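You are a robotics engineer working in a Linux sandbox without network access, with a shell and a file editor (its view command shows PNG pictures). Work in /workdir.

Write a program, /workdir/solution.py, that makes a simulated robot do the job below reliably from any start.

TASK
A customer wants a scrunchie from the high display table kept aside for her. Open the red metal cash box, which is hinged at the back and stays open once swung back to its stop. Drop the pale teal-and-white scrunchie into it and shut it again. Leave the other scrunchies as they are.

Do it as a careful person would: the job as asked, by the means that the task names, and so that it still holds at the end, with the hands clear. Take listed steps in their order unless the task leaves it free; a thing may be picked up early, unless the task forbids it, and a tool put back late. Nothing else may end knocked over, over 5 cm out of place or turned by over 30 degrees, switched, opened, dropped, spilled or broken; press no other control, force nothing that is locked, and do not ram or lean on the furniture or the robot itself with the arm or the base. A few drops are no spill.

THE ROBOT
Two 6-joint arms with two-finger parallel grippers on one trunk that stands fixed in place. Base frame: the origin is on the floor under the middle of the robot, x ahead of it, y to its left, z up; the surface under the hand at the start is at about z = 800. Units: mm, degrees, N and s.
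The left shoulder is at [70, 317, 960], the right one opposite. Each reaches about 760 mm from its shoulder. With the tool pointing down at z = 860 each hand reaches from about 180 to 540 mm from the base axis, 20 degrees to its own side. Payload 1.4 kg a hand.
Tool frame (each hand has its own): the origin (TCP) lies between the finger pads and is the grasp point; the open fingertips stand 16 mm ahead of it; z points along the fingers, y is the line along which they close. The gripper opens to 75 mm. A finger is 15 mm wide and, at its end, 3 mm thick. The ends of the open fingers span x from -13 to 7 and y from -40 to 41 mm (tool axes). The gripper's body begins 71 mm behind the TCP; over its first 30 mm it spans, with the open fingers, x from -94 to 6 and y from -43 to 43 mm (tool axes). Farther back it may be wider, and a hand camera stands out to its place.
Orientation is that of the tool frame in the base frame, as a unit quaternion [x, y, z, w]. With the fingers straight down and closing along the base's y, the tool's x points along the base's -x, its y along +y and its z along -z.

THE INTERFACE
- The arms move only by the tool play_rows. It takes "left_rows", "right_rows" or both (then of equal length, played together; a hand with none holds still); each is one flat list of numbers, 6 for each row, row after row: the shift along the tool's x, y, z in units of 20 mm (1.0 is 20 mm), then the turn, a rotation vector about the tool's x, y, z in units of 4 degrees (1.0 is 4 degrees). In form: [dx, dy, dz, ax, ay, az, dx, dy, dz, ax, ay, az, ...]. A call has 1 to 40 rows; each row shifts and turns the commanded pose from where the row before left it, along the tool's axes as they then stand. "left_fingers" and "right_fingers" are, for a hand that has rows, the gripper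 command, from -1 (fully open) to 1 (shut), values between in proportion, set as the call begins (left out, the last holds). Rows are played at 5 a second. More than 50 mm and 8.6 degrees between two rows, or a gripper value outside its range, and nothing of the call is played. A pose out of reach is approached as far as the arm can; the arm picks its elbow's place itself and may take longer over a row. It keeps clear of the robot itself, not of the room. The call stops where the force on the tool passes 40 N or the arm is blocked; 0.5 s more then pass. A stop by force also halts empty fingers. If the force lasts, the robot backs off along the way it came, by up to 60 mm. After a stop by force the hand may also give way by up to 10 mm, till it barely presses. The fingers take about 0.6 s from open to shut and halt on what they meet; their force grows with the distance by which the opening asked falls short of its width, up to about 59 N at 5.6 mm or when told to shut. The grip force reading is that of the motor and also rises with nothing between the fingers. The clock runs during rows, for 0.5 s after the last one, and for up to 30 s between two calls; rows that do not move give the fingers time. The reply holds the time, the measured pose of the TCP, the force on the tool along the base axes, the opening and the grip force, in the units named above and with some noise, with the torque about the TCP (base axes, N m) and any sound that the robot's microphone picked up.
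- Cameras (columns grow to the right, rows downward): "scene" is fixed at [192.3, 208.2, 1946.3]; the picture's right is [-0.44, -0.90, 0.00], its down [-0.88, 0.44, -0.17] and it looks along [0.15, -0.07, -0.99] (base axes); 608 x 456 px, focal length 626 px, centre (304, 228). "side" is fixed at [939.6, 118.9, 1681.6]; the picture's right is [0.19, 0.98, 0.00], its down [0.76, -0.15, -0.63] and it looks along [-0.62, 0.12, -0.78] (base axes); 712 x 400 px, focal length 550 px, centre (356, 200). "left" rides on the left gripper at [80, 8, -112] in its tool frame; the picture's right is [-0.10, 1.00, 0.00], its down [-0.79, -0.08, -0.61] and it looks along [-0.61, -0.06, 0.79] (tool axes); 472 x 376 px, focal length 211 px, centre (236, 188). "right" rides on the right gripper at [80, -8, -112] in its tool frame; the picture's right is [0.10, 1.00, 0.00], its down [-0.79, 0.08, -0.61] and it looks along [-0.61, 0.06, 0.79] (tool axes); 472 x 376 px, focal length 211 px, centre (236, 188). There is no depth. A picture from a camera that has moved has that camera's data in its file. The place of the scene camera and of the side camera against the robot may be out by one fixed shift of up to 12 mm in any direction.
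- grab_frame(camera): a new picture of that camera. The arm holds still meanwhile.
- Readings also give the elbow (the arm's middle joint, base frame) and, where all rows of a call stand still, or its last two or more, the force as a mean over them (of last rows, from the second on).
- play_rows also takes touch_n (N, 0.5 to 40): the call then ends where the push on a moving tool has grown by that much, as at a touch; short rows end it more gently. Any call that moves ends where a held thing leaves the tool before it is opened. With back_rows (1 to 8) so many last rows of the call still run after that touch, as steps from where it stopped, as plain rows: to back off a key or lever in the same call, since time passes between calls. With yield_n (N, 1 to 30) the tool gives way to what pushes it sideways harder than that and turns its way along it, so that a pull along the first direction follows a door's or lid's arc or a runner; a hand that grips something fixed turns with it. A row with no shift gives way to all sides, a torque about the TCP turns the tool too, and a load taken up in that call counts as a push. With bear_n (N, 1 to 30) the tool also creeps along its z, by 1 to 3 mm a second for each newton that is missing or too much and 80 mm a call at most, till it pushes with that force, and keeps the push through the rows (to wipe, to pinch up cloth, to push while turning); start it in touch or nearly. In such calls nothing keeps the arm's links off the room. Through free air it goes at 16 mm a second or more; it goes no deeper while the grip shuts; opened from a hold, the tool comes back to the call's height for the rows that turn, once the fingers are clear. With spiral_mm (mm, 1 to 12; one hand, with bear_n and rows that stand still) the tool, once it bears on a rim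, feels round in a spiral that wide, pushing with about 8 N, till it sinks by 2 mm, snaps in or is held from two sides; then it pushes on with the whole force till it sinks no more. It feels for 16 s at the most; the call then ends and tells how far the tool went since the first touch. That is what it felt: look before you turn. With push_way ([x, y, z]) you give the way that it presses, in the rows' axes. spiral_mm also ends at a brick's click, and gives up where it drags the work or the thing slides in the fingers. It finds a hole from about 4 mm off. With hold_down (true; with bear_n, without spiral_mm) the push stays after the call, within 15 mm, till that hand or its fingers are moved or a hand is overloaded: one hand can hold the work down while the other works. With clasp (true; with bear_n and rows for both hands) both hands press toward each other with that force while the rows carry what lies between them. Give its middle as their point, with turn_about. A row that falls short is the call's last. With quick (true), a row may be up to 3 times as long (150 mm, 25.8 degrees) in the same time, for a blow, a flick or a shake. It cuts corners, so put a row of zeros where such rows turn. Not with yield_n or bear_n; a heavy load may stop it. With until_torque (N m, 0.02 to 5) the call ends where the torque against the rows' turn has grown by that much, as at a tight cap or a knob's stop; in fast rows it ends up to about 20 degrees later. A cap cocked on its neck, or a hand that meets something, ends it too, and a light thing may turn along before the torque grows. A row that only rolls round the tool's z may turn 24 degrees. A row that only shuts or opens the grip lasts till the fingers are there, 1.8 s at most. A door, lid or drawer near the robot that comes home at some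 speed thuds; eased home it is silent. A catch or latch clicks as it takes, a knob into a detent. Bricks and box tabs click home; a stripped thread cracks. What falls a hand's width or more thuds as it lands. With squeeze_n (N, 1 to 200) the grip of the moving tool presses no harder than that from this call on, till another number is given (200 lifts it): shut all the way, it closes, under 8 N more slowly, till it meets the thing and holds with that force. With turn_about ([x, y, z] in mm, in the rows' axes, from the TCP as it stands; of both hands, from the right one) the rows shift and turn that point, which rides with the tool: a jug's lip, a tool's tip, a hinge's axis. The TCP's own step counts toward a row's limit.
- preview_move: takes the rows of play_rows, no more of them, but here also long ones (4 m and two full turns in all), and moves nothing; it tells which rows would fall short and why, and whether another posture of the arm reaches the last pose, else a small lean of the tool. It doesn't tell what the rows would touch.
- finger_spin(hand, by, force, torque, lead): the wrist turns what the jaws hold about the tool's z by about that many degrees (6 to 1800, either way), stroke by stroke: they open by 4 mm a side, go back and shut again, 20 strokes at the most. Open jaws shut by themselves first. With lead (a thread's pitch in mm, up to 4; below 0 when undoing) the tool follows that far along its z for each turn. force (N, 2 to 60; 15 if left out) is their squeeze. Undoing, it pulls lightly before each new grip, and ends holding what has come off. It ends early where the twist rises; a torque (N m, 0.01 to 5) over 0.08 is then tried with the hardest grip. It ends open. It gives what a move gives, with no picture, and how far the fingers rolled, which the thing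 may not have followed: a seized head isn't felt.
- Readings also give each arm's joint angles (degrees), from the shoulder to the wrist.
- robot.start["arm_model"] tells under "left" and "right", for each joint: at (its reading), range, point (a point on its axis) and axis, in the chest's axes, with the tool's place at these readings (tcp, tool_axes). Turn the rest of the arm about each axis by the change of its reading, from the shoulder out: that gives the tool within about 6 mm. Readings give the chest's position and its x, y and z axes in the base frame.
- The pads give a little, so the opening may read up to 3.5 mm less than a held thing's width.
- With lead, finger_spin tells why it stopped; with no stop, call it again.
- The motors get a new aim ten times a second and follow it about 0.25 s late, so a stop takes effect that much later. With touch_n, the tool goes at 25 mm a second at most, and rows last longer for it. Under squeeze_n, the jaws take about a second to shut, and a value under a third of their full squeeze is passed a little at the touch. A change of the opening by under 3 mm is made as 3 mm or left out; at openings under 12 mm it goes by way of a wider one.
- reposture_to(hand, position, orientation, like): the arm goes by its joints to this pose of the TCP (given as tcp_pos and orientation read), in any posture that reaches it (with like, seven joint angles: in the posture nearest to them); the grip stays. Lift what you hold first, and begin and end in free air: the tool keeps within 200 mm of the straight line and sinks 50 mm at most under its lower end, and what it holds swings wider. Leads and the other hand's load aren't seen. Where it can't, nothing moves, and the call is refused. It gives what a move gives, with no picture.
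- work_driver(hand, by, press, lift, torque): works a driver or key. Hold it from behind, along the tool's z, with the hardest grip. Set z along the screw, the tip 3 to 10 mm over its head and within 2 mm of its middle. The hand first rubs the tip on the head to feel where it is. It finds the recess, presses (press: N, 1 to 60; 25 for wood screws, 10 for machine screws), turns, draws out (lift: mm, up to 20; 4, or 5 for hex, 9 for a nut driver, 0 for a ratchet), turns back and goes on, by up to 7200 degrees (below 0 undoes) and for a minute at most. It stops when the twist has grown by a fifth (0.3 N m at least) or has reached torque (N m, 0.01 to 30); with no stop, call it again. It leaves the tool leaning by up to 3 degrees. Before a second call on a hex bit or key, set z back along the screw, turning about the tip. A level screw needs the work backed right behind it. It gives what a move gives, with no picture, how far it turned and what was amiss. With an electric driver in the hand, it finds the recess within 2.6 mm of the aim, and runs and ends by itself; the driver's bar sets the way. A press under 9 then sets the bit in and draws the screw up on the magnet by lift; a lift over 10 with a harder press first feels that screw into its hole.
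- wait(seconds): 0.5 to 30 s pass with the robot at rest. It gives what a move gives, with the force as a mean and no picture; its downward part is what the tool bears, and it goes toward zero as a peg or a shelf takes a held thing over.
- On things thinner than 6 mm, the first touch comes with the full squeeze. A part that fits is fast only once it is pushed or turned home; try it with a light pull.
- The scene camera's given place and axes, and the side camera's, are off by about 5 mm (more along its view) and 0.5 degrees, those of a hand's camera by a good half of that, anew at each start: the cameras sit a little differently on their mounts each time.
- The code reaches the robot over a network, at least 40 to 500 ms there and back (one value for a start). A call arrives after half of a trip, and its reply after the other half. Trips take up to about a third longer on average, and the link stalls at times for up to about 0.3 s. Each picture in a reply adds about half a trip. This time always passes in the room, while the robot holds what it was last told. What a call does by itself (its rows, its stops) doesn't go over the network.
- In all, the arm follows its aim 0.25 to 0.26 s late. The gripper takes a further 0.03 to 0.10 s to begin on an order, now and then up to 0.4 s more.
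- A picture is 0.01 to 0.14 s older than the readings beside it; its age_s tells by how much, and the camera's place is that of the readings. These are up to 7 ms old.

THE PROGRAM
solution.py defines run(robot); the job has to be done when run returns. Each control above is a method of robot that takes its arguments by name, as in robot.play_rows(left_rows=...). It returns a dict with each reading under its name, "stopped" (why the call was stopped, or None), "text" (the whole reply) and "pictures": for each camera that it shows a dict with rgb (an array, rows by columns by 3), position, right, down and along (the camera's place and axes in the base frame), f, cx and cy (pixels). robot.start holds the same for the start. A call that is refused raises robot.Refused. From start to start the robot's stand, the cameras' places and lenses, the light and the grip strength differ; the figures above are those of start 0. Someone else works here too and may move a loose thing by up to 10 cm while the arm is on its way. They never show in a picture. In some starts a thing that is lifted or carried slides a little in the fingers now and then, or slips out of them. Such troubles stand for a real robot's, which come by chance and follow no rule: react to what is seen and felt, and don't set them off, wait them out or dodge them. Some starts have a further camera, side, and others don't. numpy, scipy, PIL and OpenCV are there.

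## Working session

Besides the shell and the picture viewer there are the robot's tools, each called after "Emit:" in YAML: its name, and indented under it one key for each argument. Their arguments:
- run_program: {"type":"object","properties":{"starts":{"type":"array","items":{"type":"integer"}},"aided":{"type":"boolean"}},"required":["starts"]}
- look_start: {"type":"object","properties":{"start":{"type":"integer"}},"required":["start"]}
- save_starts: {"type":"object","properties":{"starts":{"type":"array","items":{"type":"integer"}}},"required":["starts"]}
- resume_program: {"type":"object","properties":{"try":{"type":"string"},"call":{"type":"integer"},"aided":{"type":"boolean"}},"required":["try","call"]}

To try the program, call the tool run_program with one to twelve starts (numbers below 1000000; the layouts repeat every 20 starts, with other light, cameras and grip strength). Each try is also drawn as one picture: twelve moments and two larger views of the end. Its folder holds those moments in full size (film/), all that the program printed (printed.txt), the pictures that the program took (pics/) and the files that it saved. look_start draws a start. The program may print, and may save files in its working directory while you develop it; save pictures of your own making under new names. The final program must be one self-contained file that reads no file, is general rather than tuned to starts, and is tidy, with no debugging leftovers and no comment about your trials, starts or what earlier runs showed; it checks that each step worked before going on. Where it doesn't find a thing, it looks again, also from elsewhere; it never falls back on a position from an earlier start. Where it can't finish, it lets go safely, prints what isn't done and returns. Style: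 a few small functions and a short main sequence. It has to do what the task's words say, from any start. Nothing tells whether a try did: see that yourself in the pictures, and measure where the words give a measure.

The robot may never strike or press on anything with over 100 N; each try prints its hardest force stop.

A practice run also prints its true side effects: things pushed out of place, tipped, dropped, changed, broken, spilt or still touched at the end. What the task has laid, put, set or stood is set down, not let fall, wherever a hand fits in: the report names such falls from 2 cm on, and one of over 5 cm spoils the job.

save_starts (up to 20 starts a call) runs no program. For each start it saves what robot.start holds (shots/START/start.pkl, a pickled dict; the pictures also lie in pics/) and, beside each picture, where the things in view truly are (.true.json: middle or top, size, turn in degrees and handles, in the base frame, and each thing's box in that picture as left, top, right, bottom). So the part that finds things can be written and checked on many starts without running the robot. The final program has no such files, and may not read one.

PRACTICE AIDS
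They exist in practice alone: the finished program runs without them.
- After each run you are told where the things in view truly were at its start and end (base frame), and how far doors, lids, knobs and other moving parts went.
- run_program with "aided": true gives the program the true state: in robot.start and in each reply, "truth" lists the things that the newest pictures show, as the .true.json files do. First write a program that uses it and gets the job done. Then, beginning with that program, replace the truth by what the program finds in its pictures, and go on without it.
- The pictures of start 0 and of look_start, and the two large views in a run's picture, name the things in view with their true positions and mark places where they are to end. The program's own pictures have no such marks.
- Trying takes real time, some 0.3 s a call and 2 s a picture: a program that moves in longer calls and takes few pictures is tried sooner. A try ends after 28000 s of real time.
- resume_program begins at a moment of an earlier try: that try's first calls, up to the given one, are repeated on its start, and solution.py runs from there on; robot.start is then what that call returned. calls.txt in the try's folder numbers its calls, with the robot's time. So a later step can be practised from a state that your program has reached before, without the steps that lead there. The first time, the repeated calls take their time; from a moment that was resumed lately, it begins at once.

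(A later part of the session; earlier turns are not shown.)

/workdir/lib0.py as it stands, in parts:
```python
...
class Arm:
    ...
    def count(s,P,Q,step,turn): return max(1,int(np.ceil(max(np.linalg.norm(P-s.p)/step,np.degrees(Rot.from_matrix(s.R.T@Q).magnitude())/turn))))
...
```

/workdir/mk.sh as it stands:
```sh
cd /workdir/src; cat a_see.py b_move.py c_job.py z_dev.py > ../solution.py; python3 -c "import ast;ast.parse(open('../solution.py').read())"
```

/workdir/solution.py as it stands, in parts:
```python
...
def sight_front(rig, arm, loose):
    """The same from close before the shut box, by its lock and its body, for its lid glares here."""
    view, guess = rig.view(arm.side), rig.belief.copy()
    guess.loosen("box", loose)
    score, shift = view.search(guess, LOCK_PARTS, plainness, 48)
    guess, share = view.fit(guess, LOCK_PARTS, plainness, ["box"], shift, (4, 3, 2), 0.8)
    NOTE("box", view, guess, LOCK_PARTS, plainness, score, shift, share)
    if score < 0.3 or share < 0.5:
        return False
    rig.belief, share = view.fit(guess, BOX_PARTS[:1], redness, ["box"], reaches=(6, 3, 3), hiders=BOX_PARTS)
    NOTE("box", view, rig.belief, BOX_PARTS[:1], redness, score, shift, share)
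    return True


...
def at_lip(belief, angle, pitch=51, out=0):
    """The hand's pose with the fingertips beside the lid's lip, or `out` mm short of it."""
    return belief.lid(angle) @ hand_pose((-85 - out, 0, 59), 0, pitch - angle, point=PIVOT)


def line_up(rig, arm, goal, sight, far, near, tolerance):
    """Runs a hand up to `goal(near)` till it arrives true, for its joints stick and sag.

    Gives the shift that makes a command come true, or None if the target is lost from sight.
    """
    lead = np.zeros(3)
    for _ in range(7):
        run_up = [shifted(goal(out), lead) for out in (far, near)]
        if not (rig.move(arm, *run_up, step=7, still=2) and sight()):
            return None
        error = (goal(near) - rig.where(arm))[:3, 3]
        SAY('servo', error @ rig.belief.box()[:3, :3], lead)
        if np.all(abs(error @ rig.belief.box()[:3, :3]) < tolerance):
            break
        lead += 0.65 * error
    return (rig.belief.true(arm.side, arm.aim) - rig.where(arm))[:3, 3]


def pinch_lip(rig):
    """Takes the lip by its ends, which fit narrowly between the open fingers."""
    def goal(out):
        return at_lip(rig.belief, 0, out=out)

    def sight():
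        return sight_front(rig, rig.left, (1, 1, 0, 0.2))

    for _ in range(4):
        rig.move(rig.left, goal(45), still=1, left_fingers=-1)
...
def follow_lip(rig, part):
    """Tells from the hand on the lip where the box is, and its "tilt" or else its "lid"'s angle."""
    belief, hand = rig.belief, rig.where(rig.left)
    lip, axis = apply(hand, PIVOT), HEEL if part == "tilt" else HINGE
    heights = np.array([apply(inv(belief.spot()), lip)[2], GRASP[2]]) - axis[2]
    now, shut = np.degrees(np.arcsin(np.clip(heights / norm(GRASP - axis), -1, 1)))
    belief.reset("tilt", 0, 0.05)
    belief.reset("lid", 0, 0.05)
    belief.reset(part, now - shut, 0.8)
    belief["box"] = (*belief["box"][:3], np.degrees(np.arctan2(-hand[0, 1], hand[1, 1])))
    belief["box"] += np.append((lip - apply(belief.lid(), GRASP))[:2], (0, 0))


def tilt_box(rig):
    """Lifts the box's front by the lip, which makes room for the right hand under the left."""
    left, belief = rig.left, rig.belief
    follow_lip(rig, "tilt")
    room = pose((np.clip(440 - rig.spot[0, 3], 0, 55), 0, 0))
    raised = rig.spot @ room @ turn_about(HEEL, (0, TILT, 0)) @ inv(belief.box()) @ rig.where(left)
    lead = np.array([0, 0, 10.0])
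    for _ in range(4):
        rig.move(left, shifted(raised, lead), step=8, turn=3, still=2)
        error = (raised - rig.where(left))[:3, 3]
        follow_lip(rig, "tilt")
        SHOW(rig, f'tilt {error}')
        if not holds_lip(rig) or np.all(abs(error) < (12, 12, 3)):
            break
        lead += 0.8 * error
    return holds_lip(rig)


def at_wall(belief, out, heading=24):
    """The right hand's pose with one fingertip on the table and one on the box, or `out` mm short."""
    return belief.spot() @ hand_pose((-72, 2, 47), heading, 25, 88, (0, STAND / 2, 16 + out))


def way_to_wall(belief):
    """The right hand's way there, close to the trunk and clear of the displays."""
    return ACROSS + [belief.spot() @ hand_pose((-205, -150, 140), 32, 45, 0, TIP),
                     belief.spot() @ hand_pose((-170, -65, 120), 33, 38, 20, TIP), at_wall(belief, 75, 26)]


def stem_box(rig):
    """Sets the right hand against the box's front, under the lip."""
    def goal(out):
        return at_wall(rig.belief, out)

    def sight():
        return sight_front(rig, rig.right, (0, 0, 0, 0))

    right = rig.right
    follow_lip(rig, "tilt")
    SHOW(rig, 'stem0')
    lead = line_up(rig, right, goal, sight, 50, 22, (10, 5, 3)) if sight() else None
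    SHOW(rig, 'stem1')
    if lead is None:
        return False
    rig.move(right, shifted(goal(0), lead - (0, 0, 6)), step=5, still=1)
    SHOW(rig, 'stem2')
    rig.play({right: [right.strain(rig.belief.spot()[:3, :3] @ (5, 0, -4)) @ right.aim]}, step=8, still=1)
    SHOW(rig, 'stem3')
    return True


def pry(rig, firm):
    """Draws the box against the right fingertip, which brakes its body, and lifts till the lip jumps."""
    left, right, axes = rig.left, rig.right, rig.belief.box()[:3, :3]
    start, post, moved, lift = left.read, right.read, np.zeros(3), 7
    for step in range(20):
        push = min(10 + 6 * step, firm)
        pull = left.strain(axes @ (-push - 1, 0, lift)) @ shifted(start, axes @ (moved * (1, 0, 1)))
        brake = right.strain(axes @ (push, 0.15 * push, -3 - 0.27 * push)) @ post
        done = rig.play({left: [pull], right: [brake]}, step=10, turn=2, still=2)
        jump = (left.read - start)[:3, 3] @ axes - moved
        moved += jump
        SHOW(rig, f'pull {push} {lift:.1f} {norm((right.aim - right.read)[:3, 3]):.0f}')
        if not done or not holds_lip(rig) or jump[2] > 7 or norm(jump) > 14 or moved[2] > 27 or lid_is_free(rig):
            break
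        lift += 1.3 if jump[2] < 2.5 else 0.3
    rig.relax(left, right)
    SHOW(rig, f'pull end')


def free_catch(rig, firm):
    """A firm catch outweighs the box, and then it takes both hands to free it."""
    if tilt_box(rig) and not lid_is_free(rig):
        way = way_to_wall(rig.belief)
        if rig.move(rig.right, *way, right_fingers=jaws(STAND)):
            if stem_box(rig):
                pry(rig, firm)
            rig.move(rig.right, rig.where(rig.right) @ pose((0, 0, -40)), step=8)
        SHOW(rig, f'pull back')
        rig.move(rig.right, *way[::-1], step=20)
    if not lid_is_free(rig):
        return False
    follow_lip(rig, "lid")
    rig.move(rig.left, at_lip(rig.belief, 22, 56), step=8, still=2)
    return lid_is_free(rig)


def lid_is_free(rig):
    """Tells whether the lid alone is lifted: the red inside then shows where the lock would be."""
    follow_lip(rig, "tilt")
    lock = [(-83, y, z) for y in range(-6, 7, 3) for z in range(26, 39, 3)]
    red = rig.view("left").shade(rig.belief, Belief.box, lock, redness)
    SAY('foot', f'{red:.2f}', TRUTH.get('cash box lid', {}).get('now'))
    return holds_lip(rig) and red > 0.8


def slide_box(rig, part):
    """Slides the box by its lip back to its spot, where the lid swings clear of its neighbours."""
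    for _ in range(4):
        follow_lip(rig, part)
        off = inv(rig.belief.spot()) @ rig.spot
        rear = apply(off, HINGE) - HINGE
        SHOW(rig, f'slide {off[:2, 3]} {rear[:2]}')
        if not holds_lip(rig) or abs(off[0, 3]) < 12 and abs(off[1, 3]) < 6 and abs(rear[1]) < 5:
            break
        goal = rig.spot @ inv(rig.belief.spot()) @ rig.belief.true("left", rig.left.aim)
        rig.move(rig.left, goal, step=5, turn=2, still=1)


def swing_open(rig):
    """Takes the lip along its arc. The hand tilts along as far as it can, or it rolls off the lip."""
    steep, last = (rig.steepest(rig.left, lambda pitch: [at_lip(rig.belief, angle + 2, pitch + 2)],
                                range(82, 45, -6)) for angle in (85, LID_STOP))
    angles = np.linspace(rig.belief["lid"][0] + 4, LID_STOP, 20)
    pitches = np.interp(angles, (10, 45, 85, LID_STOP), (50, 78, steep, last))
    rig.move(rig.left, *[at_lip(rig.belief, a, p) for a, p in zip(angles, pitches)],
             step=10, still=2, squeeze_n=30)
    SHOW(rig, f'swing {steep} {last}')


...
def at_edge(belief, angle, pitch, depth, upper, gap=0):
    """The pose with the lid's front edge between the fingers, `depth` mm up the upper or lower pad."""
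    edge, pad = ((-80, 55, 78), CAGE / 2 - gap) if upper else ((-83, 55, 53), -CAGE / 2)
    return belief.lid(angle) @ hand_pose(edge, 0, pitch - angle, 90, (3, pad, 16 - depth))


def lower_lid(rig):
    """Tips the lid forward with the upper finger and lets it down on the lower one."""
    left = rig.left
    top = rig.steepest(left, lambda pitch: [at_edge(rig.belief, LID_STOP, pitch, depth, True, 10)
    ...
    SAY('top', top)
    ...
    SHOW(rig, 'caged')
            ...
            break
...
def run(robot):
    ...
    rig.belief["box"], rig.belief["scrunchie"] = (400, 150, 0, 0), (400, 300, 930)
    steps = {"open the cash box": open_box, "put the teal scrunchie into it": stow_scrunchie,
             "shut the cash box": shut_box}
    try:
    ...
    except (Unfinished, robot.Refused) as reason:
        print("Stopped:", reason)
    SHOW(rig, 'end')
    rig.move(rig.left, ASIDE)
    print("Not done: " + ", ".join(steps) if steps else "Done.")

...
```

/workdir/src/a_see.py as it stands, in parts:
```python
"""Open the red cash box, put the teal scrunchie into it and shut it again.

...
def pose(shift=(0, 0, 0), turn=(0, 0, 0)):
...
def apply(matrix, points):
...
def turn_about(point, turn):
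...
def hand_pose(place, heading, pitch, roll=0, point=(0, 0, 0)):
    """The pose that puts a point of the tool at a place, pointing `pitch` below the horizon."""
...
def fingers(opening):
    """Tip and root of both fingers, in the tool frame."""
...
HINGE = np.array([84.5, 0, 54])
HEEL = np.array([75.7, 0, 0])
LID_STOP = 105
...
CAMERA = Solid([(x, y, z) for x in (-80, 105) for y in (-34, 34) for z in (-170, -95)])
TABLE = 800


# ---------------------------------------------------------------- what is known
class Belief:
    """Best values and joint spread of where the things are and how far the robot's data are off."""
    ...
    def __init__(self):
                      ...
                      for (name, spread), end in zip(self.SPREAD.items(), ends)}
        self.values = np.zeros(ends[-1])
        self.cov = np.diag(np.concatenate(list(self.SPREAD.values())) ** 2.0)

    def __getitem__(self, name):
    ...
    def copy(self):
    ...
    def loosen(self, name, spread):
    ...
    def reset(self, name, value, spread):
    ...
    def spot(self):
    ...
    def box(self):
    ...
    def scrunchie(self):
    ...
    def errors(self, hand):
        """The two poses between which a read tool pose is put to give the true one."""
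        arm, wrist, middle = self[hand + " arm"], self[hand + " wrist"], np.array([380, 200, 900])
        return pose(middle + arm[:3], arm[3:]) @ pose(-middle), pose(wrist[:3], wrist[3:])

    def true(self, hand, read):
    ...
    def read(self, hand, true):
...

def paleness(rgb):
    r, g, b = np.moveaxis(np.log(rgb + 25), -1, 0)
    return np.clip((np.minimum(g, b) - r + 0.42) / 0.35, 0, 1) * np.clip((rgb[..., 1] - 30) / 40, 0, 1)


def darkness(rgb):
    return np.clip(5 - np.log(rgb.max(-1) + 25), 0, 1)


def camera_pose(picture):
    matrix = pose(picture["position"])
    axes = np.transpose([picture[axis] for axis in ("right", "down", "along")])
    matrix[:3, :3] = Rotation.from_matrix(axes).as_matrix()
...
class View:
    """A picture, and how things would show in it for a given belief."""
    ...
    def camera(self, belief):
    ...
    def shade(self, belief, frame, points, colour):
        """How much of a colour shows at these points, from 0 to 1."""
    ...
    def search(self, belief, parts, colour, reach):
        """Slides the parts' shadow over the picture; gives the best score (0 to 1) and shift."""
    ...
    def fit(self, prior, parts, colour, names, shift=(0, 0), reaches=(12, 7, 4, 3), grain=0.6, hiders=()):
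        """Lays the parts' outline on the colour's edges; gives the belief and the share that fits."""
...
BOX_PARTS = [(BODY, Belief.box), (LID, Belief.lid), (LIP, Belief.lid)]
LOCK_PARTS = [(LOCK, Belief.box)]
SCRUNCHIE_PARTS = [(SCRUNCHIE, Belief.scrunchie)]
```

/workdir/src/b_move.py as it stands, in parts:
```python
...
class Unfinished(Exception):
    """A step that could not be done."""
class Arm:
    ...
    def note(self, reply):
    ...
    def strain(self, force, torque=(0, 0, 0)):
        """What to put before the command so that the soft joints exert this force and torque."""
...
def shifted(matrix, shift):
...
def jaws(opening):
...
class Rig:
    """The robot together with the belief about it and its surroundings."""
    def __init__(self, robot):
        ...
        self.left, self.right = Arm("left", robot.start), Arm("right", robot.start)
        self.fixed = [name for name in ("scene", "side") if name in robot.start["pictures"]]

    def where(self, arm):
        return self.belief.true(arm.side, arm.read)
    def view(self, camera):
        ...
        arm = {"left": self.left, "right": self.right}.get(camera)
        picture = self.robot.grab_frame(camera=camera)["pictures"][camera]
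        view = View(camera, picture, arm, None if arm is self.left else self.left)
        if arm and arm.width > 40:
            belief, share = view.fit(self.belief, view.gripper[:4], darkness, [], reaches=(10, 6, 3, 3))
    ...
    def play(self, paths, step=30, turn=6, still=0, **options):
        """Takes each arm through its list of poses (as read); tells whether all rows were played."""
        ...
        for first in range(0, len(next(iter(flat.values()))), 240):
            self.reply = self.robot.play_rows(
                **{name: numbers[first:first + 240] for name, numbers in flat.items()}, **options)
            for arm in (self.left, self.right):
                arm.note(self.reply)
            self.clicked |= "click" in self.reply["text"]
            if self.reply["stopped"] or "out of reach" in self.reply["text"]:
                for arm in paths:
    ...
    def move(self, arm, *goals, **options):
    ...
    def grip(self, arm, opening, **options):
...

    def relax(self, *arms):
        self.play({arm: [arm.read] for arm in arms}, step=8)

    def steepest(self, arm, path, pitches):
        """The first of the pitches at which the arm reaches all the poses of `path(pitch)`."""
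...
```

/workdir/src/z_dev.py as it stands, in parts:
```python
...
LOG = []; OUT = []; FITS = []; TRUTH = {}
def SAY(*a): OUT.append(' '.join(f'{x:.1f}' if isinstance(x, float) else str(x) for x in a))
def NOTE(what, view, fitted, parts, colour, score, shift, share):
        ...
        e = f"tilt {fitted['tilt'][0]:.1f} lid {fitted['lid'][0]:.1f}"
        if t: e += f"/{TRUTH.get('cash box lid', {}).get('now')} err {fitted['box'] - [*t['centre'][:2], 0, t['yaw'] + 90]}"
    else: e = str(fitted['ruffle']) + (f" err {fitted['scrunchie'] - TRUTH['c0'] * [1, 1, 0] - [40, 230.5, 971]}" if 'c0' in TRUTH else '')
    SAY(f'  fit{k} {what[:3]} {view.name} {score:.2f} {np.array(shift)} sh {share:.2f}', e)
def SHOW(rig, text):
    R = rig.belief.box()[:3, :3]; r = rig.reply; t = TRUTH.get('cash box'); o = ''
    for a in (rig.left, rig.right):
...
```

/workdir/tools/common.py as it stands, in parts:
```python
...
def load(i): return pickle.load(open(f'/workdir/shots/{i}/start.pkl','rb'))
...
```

```bash
cd /workdir/src; python3 - <<'E'
def edit(name, pairs):
    s=open(name).read()
    for a,b in pairs:
        assert s.count(a)==1,a
        s=s.replace(a,b)
    open(name,'w').write(s)
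edit('a_see.py',[('''def paleness(rgb):
    r, g, b = np.moveaxis(np.log(rgb + 25), -1, 0)
    return np.clip((np.minimum(g, b) - r + 0.42) / 0.35, 0, 1) * np.clip((rgb[..., 1] - 30) / 40, 0, 1)
''','''def paleness(rgb):
    """Teal and white alike, as against pink, yellow and dark; bare wood counts too."""
    r, g, b = np.moveaxis(np.log(rgb + 25), -1, 0)
    return (np.clip((0.14 + g - (r + b) / 2) / 0.08, 0, 1) * np.clip((0.42 - g + b) / 0.15, 0, 1)
            * np.clip((rgb[..., 1] - 30) / 40, 0, 1))


def coolness(rgb):
    """Teal more than white, and white more than bare wood."""
    r, g, b = np.moveaxis(np.log(rgb + 25), -1, 0)
    return np.clip((np.minimum(g, b) - r + 0.42) / 0.35, 0, 1) * np.clip((rgb[..., 1] - 30) / 40, 0, 1)
'''),
('''        self.values = np.zeros(ends[-1])
''','''        self.values = np.zeros(ends[-1])
        self["box"], self["scrunchie"] = (*MIDDLE[:2], 0, 0), MIDDLE
'''),
('''        arm, wrist, middle = self[hand + " arm"], self[hand + " wrist"], np.array([380, 200, 900])
        return pose(middle + arm[:3], arm[3:]) @ pose(-middle), pose(wrist[:3], wrist[3:])''','''        arm, wrist = self[hand + " arm"], self[hand + " wrist"]
        return pose(MIDDLE + arm[:3], arm[3:]) @ pose(-MIDDLE), pose(wrist[:3], wrist[3:])'''),
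('''TABLE = 800
''','''TABLE = 800
MIDDLE = np.array([380, 200, 900])  # of the space that the hands work in
'''),
])
edit('b_move.py',[('''        picture = self.robot.grab_frame(camera=camera)["pictures"][camera]
        view = View(camera, picture, arm, None if arm is self.left else self.left)
''','''        reply = self.robot.grab_frame(camera=camera)
        self.clicked |= "click" in reply["text"]
        view = View(camera, reply["pictures"][camera], arm, None if arm is self.left else self.left)
'''),
('''            self.reply = self.robot.play_rows(''','''            reply = self.robot.play_rows('''),
('''                arm.note(self.reply)
            self.clicked |= "click" in self.reply["text"]
            if self.reply["stopped"] or "out of reach" in self.reply["text"]:''','''                arm.note(reply)
            self.clicked |= "click" in reply["text"]
            if reply["stopped"] or "out of reach" in reply["text"]:'''),
('''    def relax(self, *arms):
''','''    def push(self, arm, calm, force, **options):
        """Lets the hand press from a calm command with a force given in the box's axes."""
        self.play({arm: [arm.strain(self.belief.spot()[:3, :3] @ force) @ calm]}, still=1, **options)

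    def relax(self, *arms):
'''),
])
edit('z_dev.py',[("r = rig.reply;","r = [x for x in LOG if 'left_ft_force' in x][-1];")])
E
cat > c_job.py <<'E'


# ---------------------------------------------------------------- finding things

TIP = (3, 0, 16)
CLEAR = TABLE + 245  # the fingertips pass over the display at this height
ASIDE = hand_pose((210, 470, CLEAR), 10, 75)
LOOKOUTS = [hand_pose((260, 300, CLEAR + 60), 0, 85), hand_pose((260, 450, CLEAR + 60), 10, 85)]


def in_box(belief, place, heading, pitch, roll=0, point=TIP):
    return belief.box() @ hand_pose(place, heading, pitch, roll, point)


def likeliest(view, guesses, parts, colour, reach):
    """The two guesses whose shadows suit the view best, each with its score and shift."""
    found = [(*view.search(guess, parts, colour, reach), guess) for guess in guesses]
    return sorted(found, key=lambda entry: -entry[0])[:2]


def box_guesses(belief, loose=(200, 200, 0, 20), lids=(0, LID_STOP), turns=range(-40, 41, 10)):
    for turn in turns:
        for lid in lids:
            guess = belief.copy()
            guess["box"] += (0, 0, 0, turn)
            guess.loosen("box", loose)
            guess.reset("lid", lid, 1)
            yield guess


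def match_box(view, guesses, reach):
    fits = [(score, *view.fit(guess, BOX_PARTS, redness, ["box", "lid", "tilt"], shift))
            for score, shift, guess in likeliest(view, guesses, BOX_PARTS, redness, reach)]
    score, fitted, share = max(fits, key=lambda fit: fit[0] + fit[2])
    NOTE("box", view, fitted, BOX_PARTS, redness, score, [round(f[0] + f[2], 2) for f in fits], share)
    return fitted if score > 0.3 and share > 0.35 else None


def scrunchie_guesses(belief):
    for height in (15, 90, 165):
        guess = belief.copy()
        guess.reset("scrunchie", (*belief["scrunchie"][:2], TABLE + height), (300, 300, 40))
        guess.reset("ruffle", 1, 2)
        yield guess


def match_scrunchie(view, guesses, reach):
    """The teal scrunchie is told from the others by the colour of its inner band."""
    fits = []
    for score, shift, guess in likeliest(view, guesses, SCRUNCHIE_PARTS, tealness, reach):
        size = view.focal / norm(guess["scrunchie"] - view.camera(guess)[:3, 3])
        colour = paleness if guess["scrunchie"][2] > TABLE + 60 else coolness
        fitted, share = view.fit(guess, SCRUNCHIE_PARTS, colour, ["scrunchie", "ruffle"], shift,
                                 3 + size * np.array([12, 6, 4, 3]), max(1, 2 * size))
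        teal = view.shade(fitted, Belief.scrunchie, INNER_BAND, tealness)
        fits.append((score + share + teal, fitted if teal > 0.25 and share > 0.35 else None))
        NOTE("scrunchie", view, fitted, SCRUNCHIE_PARTS, colour, score, f'{shift} teal {teal:.2f}', share)
    return max(fits, key=lambda fit: fit[0])[1]


def survey(rig, name, guesses, match):
    """Searches the whole of the fixed cameras' views for a thing, and failing that the hand's."""
    step_aside(rig)
    found = None
    for view in map(rig.view, rig.fixed):
        found = (match(view, [found], 60) if found else match(view, guesses(rig.belief), 400)) or found
    for lookout in LOOKOUTS:
        if not found and rig.move(rig.left, lookout, still=1):
            found = match(rig.view("left"), guesses(rig.belief), 300)
    if not rig.accept(found):
        raise Unfinished(f"the {name} was not found")


def step_aside(rig):
    """Takes the left hand back, up and out of the fixed cameras' way."""
    hand = rig.where(rig.left)
    if hand[2, 3] < CLEAR - 30:
        hand = hand @ pose((0, 0, -20))
        rig.move(rig.left, hand, shifted(hand, (0, 0, CLEAR - hand[2, 3])), step=20)
    rig.move(rig.left, ASIDE)


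def sight_box(rig):
    """Checks the box with the hand's camera; tells whether it was near where it was believed."""
    view = rig.view("left")
    return rig.accept(match_box(view, box_guesses(rig.belief, (4, 4, 0, 1), turns=[0]), 40))


def sight_front(rig, arm, loose):
    """The same from close before the shut box, by its lock and its body, for its lid glares here."""
    view, guess = rig.view(arm.side), rig.belief.copy()
    guess.loosen("box", loose)
    score, shift = view.search(guess, LOCK_PARTS, plainness, 48)
    guess, share = view.fit(guess, LOCK_PARTS, plainness, ["box"], shift, (4, 3, 2), 0.8)
    NOTE("box", view, guess, LOCK_PARTS, plainness, score, shift, share)
    return score > 0.3 and share > 0.5 and rig.accept(
        view.fit(guess, BOX_PARTS[:1], redness, ["box"], reaches=(6, 3, 3), hiders=BOX_PARTS)[0])


def sight_scrunchie(rig, afresh=False):
    view = rig.view("left")
    rig.belief.loosen("scrunchie", (1, 1, 0))
    return rig.accept(match_scrunchie(view, scrunchie_guesses(rig.belief), 160) if afresh
                      else match_scrunchie(view, [rig.belief], 48))


def box_is_open(rig):
    """Brings the left hand over the box and finds out how it stands."""
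    for side in (0, 0, 80, -40):
        rig.move(rig.left, in_box(rig.belief, (-80, side, 190), 0, 72), still=1)
        if sight_box(rig):
            return rig.belief["lid"][0] > 50
        survey(rig, "cash box", box_guesses, match_box)
    raise Unfinished("the cash box was not made out from close by")


def line_up(rig, arm, goal, sight, far, near, tolerance):
    """Runs a hand up to `goal(near)` till it arrives true, for its joints stick and sag.

    Gives the shift that makes a command come true, or None if the target is lost.
    """
    lead = np.zeros(3)
    for _ in range(7):
        run_up = [shifted(goal(out), lead) for out in (far, near)]
        if not (rig.move(arm, *run_up, step=7, still=2) and sight()):
            return None
        error = (goal(near) - rig.where(arm))[:3, 3]
        SAY('servo', error @ rig.belief.box()[:3, :3], lead)
        if np.all(abs(error @ rig.belief.box()[:3, :3]) < tolerance):
            break
        lead += 0.65 * error
    return (rig.belief.true(arm.side, arm.aim) - rig.where(arm))[:3, 3]


# ---------------------------------------------------------------- opening

PIVOT = (-2, 0, 16)  # the fingertips' upper corner
GRASP = np.array([-88, 0, 55])  # where it lies when they hold the lip
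PROP = 52  # the right hand's opening while it brakes the box


def at_lip(belief, angle, pitch=51, out=0):
    """The hand's pose with the fingertips beside the lid's lip, or `out` mm short of it."""
    return belief.lid(angle) @ hand_pose((-85 - out, 0, 59), 0, pitch - angle, point=PIVOT)


def holds_lip(rig):
    return 65 < rig.left.width < 72.5


def pinch_lip(rig):
    """Takes the lip by its ends, which fit narrowly between the open fingers."""
    def goal(out):
        return at_lip(rig.belief, 0, out=out)

    def sight():
        return sight_front(rig, left, (1, 1, 0, 0.2))

    left = rig.left
    rig.move(left, goal(45), still=1, left_fingers=-1)
    found = sight_front(rig, left, (6, 6, 0, 1.5))
    lead = line_up(rig, left, goal, sight, 28, 9, (5, 1.1, 2.5)) if found else None
    if lead is None:
        return False
    rig.move(left, shifted(goal(-3), lead), step=4, still=1)
    calm = left.aim
    rig.push(left, calm, (2, 0, 0), step=4)
    for _ in range(6):
        rig.push(left, calm, (4, 0, 0), step=4)
        if apply(inv(rig.belief.box()) @ rig.where(left), PIVOT)[2] < GRASP[2] + 1.8:
            break
        calm = shifted(calm, (0, 0, -1.5))
    rig.grip(left, 0, squeeze_n=200)
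    rig.play({left: [calm]})
    SAY('pinch', rig.left.width, apply(inv(rig.belief.box()) @ rig.where(rig.left), PIVOT))
    return holds_lip(rig)


def follow_lip(rig, part):
    """Tells from the hand on the lip where the box is, and its "tilt" or else its "lid"'s angle."""
    belief, hand = rig.belief, rig.where(rig.left)
    lip, axis = apply(hand, PIVOT), HEEL if part == "tilt" else HINGE
    heights = np.array([apply(inv(belief.spot()), lip)[2], GRASP[2]]) - axis[2]
    now, shut = np.degrees(np.arcsin(np.clip(heights / norm(GRASP - axis), -1, 1)))
    belief.reset("tilt", 0, 0.05)
    belief.reset("lid", 0, 0.05)
    belief.reset(part, now - shut, 0.8)
    belief["box"] = (*belief["box"][:3], np.degrees(np.arctan2(-hand[0, 1], hand[1, 1])))
    belief["box"] += np.append((lip - apply(belief.lid(), GRASP))[:2], (0, 0))


def lid_is_free(rig):
    """Tells whether the lid alone is lifted: the red inside then shows where the lock would be."""
    follow_lip(rig, "tilt")
    lock = [(-83, y, z) for y in range(-6, 7, 3) for z in range(26, 39, 3)]
    free = holds_lip(rig) and rig.view("left").shade(rig.belief, Belief.box, lock, redness) > 0.8
    SAY('foot', free, TRUTH.get('cash box lid', {}).get('now'))
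    return free


def lift_lip(rig):
    """Lifts the lip a little, and far enough from the trunk for the right hand to get under it."""
    left, belief = rig.left, rig.belief
    follow_lip(rig, "tilt")
    room = pose((np.clip(440 - rig.spot[0, 3], 0, 100), 0, 0))
    raised = rig.spot @ room @ turn_about(HEEL, (0, 11, 0)) @ inv(belief.box()) @ rig.where(left)
    lead = np.array([0, 0, 10.0])
    for _ in range(4):
        rig.move(left, shifted(raised, lead), step=8, turn=3, still=2)
        error = (raised - rig.where(left))[:3, 3]
        SHOW(rig, f'tilt {error}')
        if not holds_lip(rig) or np.all(abs(error) < (12, 12, 3)):
            break
        lead += 0.8 * error
    return holds_lip(rig)


def at_wall(belief, out, heading=24):
    """The right hand's pose with one fingertip on the table and one on the box, or `out` mm short."""
    return belief.spot() @ hand_pose((-72, 2, 47), heading, 25, 88, (0, PROP / 2, 16 + out))


def way_to_wall(belief):
    """The right hand's way there, close to the trunk and clear of the displays."""
    return [hand_pose((220, -280, 1000), 20, 75), hand_pose((160, -140, 1000), 40, 52),
            belief.spot() @ hand_pose((-205, -150, 140), 32, 45, 0, TIP),
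            belief.spot() @ hand_pose((-170, -65, 120), 33, 38, 20, TIP), at_wall(belief, 75, 26)]


def prop_wall(rig):
    """Sets the right hand against the box's front, under the lip."""
    def goal(out):
        return at_wall(rig.belief, out)

    def sight():
        return sight_front(rig, rig.right, 0)

    follow_lip(rig, "tilt")
    lead = line_up(rig, rig.right, goal, sight, 50, 22, (10, 5, 3)) if sight() else None
    if lead is not None:
        rig.move(rig.right, shifted(goal(0), lead - (0, 0, 6)), step=5, still=1)
        rig.push(rig.right, rig.right.aim, (5, 0, -4), step=8)
    SHOW(rig, 'stem3')
    return lead is not None and holds_lip(rig)


def pry(rig):
    """Draws the box against the right fingertip, which brakes its body, and lifts the lip harder."""
    left, right, axes = rig.left, rig.right, rig.belief.box()[:3, :3]
    start, post, moved, lift = left.read, right.read, np.zeros(3), 7
    for step in range(20):
        push = min(10 + 6 * step, 23)
        pull = left.strain(axes @ (-push - 1, 0, lift)) @ shifted(start, axes @ (moved * (1, 0, 1)))
        brake = right.strain(axes @ (push, 0.15 * push, -3 - 0.27 * push)) @ post
        done = rig.play({left: [pull], right: [brake]}, step=10, turn=2, still=2)
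        jump = (left.read - start)[:3, 3] @ axes - moved
        moved += jump
        SHOW(rig, f'pull {push} {lift:.1f} {norm((right.aim - right.read)[:3, 3]):.0f}')
        gave = jump[2] > 7 or norm(jump) > 14 or moved[2] > 27
        if gave or not done or not holds_lip(rig) or lid_is_free(rig):
            break
        lift += 1.3 if jump[2] < 2.5 else 0.3
    rig.relax(left, right)
    SHOW(rig, f'pull end')


def free_catch(rig):
    """A firm catch outweighs the box, and then it takes both hands to free it."""
    right = rig.right
    if lift_lip(rig) and not lid_is_free(rig):
        way = way_to_wall(rig.belief)
        if rig.move(right, *way, right_fingers=jaws(PROP)) and prop_wall(rig):
            pry(rig)
        rig.move(right, rig.where(right) @ pose((0, 0, -40)), step=8)
        passed = 1 + np.argmin([norm((goal - rig.where(right))[:3, 3]) for goal in way])
        rig.move(right, *way[:passed][::-1], step=20)
    if not lid_is_free(rig):
        return False
    follow_lip(rig, "lid")
    rig.move(rig.left, at_lip(rig.belief, 22, 56), step=8, still=2)
    return lid_is_free(rig)


def slide_box(rig, part):
    """Slides the box by its lip back to its spot, where the lid swings clear of its neighbours."""
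    for _ in range(4):
        follow_lip(rig, part)
        off = inv(rig.belief.spot()) @ rig.spot
        SHOW(rig, f'slide {off[:2, 3]} {apply(off, HINGE)[1]:.1f}')
        if not holds_lip(rig) or np.all(np.abs([*off[:2, 3], apply(off, HINGE)[1]]) < (12, 6, 5)):
            break
        goal = rig.spot @ inv(rig.belief.spot()) @ rig.belief.true("left", rig.left.aim)
        rig.move(rig.left, goal, step=5, turn=2, still=1)
    return holds_lip(rig)


def swing_open(rig):
    """Takes the lip along its arc. The hand tilts along as far as it can, or it rolls off the lip."""
    steep, last = (rig.steepest(rig.left, lambda pitch: [at_lip(rig.belief, angle + 2, pitch + 2)],
                                range(82, 45, -6)) for angle in (85, LID_STOP))
    angles = np.linspace(rig.belief["lid"][0] + 4, LID_STOP, 20)
    pitches = np.interp(angles, (10, 45, 85, LID_STOP), (50, 78, steep, last))
    rig.move(rig.left, *[at_lip(rig.belief, angle, pitch) for angle, pitch in zip(angles, pitches)],
             step=10, still=2, squeeze_n=30)
    SHOW(rig, f'swing {steep} {last}')


def let_go(rig):
    rig.relax(rig.left)
    rig.grip(rig.left, 75)
    rig.move(rig.left, shifted(rig.where(rig.left), rig.belief.spot()[:3, :3] @ (-50, 0, 15)), step=12)
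    rig.belief.reset("tilt", 0, 0.05)
    rig.belief.loosen("box", (5, 5, 0, 2))


def open_box(rig):
    if box_is_open(rig):
        return True
    if pinch_lip(rig):
        if rig.spot is None:
            rig.spot = rig.belief.spot() @ pose((0, 2, 0))
        if free_catch(rig) and slide_box(rig, "lid"):
            swing_open(rig)
        elif slide_box(rig, "tilt"):
            rig.belief.reset("tilt", 0, 0.05)
            rig.move(rig.left, at_lip(rig.belief, 0), step=5, still=1)
    let_go(rig)
    return box_is_open(rig)


# ---------------------------------------------------------------- the scrunchie

ASTRIDE = 54  # the opening that puts one finger into the ring's middle


def at_ring(belief, centre, pitch, out=None):
    """The hand's pose astride a ring's right wall, `out` mm short of it, or else clear above it."""
    slope, tip = np.radians(min(90, pitch + 10)), max(centre[2] - 11, TABLE + 7)
    if out is None:
        out = max(80, (CLEAR - tip) / np.sin(slope))
    place = (-out * np.cos(slope), -29, tip + out * np.sin(slope))
    return pose((*centre[:2], 0), (0, 0, belief["box"][3])) @ hand_pose(place, 0, pitch, point=(2, 0, 15))


def holds_scrunchie(rig):
    return 4 < rig.left.width < 40


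def scrunchie_in_box(rig):
    place = apply(inv(rig.belief.box()), rig.belief["scrunchie"])
    SAY('in box', place)
    return bool(np.all(abs(place) < (55, 95, 42)))


def ring_pitch(rig, limit=78):
    """The steepest pitch at which the scrunchie is within reach, with some to spare."""
    return rig.steepest(rig.left, lambda pitch: [
        at_ring(rig.belief, rig.belief["scrunchie"], pitch + 3, out) for out in (None, 50)],
        range(limit, 45, -5))


def locate_scrunchie(rig):
    """Looks at it from two places above, which gives its height."""
    pitch = ring_pitch(rig)
    for side in (80, 0):
        above = at_ring(rig.belief, rig.belief["scrunchie"], pitch)
        rig.move(rig.left, shifted(above, rig.belief.box()[:3, :3] @ (-20, side, 0)),
                 still=1, left_fingers=jaws(ASTRIDE))
        if not sight_scrunchie(rig, afresh=side > 0):
            return False
    return True


def pick_scrunchie(rig, pitch):
    def goal(out=None):
        return at_ring(rig.belief, rig.belief["scrunchie"], pitch, out)

    left = rig.left
    rig.move(left, goal())
    lead = line_up(rig, left, goal, lambda: sight_scrunchie(rig), 60, 35, (3, 3, 5))
    if lead is not None and rig.move(left, shifted(goal(0), lead), step=6, still=2):
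        SAY('down', apply(inv(rig.belief.scrunchie()) @ rig.where(left), TIP) @ rig.belief.box()[:3, :3], left.force)
        rig.grip(left, 0, squeeze_n=20)
        SAY('grip', left.width)
    rig.move(left, goal(), step=10)
    return holds_scrunchie(rig)


def lay_scrunchie(rig, centre, pitch):
    """Lets it go just above a place and takes the hand away again."""
    left = rig.left
    if rig.move(left, at_ring(rig.belief, centre, pitch, 120), at_ring(rig.belief, centre, pitch, 40), step=15):
        rig.move(left, at_ring(rig.belief, centre, pitch, 12), step=6, still=1)
    SHOW(rig, 'laid')
    rig.relax(left)
    rig.grip(left, ASTRIDE)
    rig.move(left, at_ring(rig.belief, centre, pitch, 120), step=15, still=1)
    rig.belief.reset("scrunchie", centre, (20, 20, 5))


def carry_scrunchie(rig, pitch):
    """Takes it over the box; tells whether it is still held and the box stands open below it."""
    over = in_box(rig.belief, (-25, -20, 170), 0, pitch)
    if rig.move(rig.left, in_box(rig.belief, (20, 130, 240), 0, pitch), over, step=20, still=1):
        if not sight_box(rig):
            box_is_open(rig)
    return holds_scrunchie(rig) and rig.belief["lid"][0] > 50


def stow_scrunchie(rig):
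    survey(rig, "teal scrunchie", scrunchie_guesses, match_scrunchie)
    if not locate_scrunchie(rig):
        return False
    if scrunchie_in_box(rig):
        return True
    pitch = ring_pitch(rig, 78 if rig.belief["scrunchie"][2] > TABLE + 100 else 50)
    SAY('pitch', pitch)
    if not (pick_scrunchie(rig, pitch) and carry_scrunchie(rig, pitch)):
        put_back(rig)
        return False
    lay_scrunchie(rig, apply(rig.belief.box(), (0, 10, 18)), pitch)
    return sight_scrunchie(rig) and scrunchie_in_box(rig)


def put_back(rig):
    """Returns the scrunchie to where it was taken from, if it is held."""
    if holds_scrunchie(rig):
        pitch, centre = -np.degrees(np.arcsin(rig.where(rig.left)[2, 2])), rig.belief["scrunchie"]
        step_aside(rig)
        rig.move(rig.left, at_ring(rig.belief, centre, pitch))
        lay_scrunchie(rig, centre, pitch)


# ---------------------------------------------------------------- shutting

CAGE = 62  # the opening with the lid's edge between the fingers


def at_edge(belief, angle, pitch, depth, upper, gap=0):
    """The pose with the lid's front edge between the fingers, `depth` mm up the upper or lower pad."""
    edge, pad = ((-80, 55, 78), CAGE / 2 - gap) if upper else ((-83, 55, 53), -CAGE / 2)
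    return belief.lid(angle) @ hand_pose(edge, 0, pitch - angle, 90, (3, pad, 16 - depth))


def lower_lid(rig):
    """Tips the lid forward with the upper finger and lets it down on the lower one."""
    def around(depth, pitch):
        return at_edge(rig.belief, LID_STOP, pitch, depth, True, 10)

    left = rig.left
    top = rig.steepest(left, lambda pitch: [around(-25, pitch), around(25, pitch)], range(70, 44, -5))
    rig.move(left, in_box(rig.belief, (20, 55, 260), 0, top, 45), around(-25, top),
             still=1, left_fingers=jaws(CAGE))
    if not (sight_box(rig) and rig.move(left, around(25, top), step=8, still=1)):
        rig.move(left, around(-25, top), in_box(rig.belief, (20, 55, 260), 0, top, 45), step=12)
        return
    SHOW(rig, 'caged')
    tipping = [at_edge(rig.belief, angle, np.interp(angle, (80, LID_STOP), (66, top)), 25, True)
               for angle in range(LID_STOP, 74, -5)]
    sinking = [at_edge(rig.belief, angle, np.interp(angle, (10, 60), (44, 66)),
                       np.interp(angle, (10, 60), (22, 30)), False) for angle in range(60, 9, -5)]
    rig.move(left, *tipping, step=6)
    SHOW(rig, 'tipped')
    rig.move(left, *sinking, step=9, still=1)
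    SHOW(rig, 'low')
    rig.move(left, at_edge(rig.belief, 4, 44, 18, False), step=5, still=1)
    SHOW(rig, 'down')
    for _ in range(2):
        if rig.move(left, at_edge(rig.belief, 1, 44, -22, False), step=4, left_fingers=-1):
            break
    rig.move(left, in_box(rig.belief, (-90, 40, 140), 0, 60, 70))


def press_lid(rig):
    """Presses the lid's front down till the catch takes."""
    left, above = rig.left, in_box(rig.belief, (-58, 0, 125), 0, 75)
    rig.move(left, above, left_fingers=1)
    rig.move(left, in_box(rig.belief, (-58, 0, 81), 0, 75), step=8, still=1)
    calm = left.aim
    for force in range(5, 26, 5):
        if not rig.clicked:
            rig.push(left, calm, (0, 0, -force), step=5)
            SHOW(rig, f'press {force}')
    rig.move(left, above, step=12)


def shut_box(rig):
    rig.clicked = False
    if box_is_open(rig):
        lower_lid(rig)
        if box_is_open(rig):
            return False
    if not rig.clicked:
        press_lid(rig)
        box_is_open(rig)
    return rig.belief["lid"][0] < (50 if rig.clicked else 2)


# ---------------------------------------------------------------- the job

def run(robot):
    rig = Rig(robot)
    to_do = {"open the cash box": open_box, "put the teal scrunchie into it": stow_scrunchie,
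             "shut the cash box": shut_box}
    try:
        survey(rig, "cash box", box_guesses, match_box)
        for name, step in list(to_do.items()):
            if not any(SAY('TRY', name) or step(rig) for _ in range(5)):
                break
            del to_do[name]
    except (Unfinished, robot.Refused) as reason:
        print("Stopped:", reason)
        put_back(rig)
    SHOW(rig, 'end')
    rig.grip(rig.left, 75)
    step_aside(rig)
    print("Not done: " + ", ".join(to_do) if to_do else "Done.")
E
python3 - <<'E'
def edit(name, pairs):
    s=open(name).read()
    for a,b in pairs:
        assert s.count(a)==1,a
        s=s.replace(a,b)
    open(name,'w').write(s)
edit('a_see.py',[('''PALM = ''','''INNER_BAND = [(24 * np.cos(a), 24 * np.sin(a), 9) for a in np.arange(40) * np.pi / 20]
PALM = ''')])
edit('b_move.py',[('''    def where(self, arm):''','''    def accept(self, belief):
        """Takes over a new belief; tells whether there was one."""
        self.belief = belief or self.belief
        return belief is not None

    def where(self, arm):'''),
('''if name in robot.start["pictures"]]
''','''if name in robot.start["pictures"]]
        self.view("right")
''')])
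edit('z_dev.py',[("{score:.2f} {np.array(shift)} sh","{score:.2f} {shift} sh")])
E
cd ..; python3 -c "
import pickle
log=pickle.load(open('runs/052_start16/log.pkl','rb')); print(log[1].keys(), repr(log[1]['text']))"; sh mk.sh; python3 -m pyflakes solution.py 2>&1 | head
```

```text
dict_keys(['stopped', 'text', 'taken', 'truth', 'pictures']) 'taken'
python3.13: No module named pyflakes
```

```bash
cd /workdir; ls; ls src tools; cat mk.sh; wc -l src/a_see.py src/b_move.py src/c_job.py src/z_dev.py
```

```text
body.py
head.py
lib0.py
mk.sh
mkx.sh
pics
runs
shots
solution.py
src
start0
tools
view
src:
a_see.py
a_see_v10.py
b_move.py
b_move_v8.py
c_job.py
c_job_v1.py
c_job_v10.py
c_job_v2.py
c_job_v3.py
c_job_v4.py
c_job_v5.py
c_job_v6.py
c_job_v7.py
c_job_v8.py
c_job_v9.py
x_exp.py
x_fric.py
x_open.py
z_dev.py

tools:
an.py
ba.py
boss.py
cap.py
coll.py
common.py
dv.py
fing.py
fr.py
front.py
g.py
guard.py
jo.py
jo2.py
kin.py
mm.py
mom.py
mont.py
o.sh
p10.py
p11.py
p12.py
p13.py
p14.py
p15.py
p16.py
p17.py
p18.py
p19.py
p2.py
p20.py
p3.py
p4.py
p5.py
p6.py
p7.py
p8.py
p9.py
pathchk.py
pl.sh
pm.py
reach.py
replay.py
shape.py
shape2.py
sm.sh
steps.py
stiff.py
stiff2.py
sum.py
t1.py
t2.py
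t3.py
t4.py
t5.py
u1.py
u10.py
u11.py
u2.py
u3.py
u4.py
u5.py
u6.py
u7.py
u8.py
u9.py
v1.py
v2.py
v3.py
v4.py
w1.py
w2.py
w3.py
w4.py
cd /workdir/src; cat a_see.py b_move.py c_job.py z_dev.py > ../solution.py; python3 -c "import ast;ast.parse(open('../solution.py').read())"
  348 src/a_see.py
  127 src/b_move.py
  517 src/c_job.py
   48 src/z_dev.py
 1040 total
```

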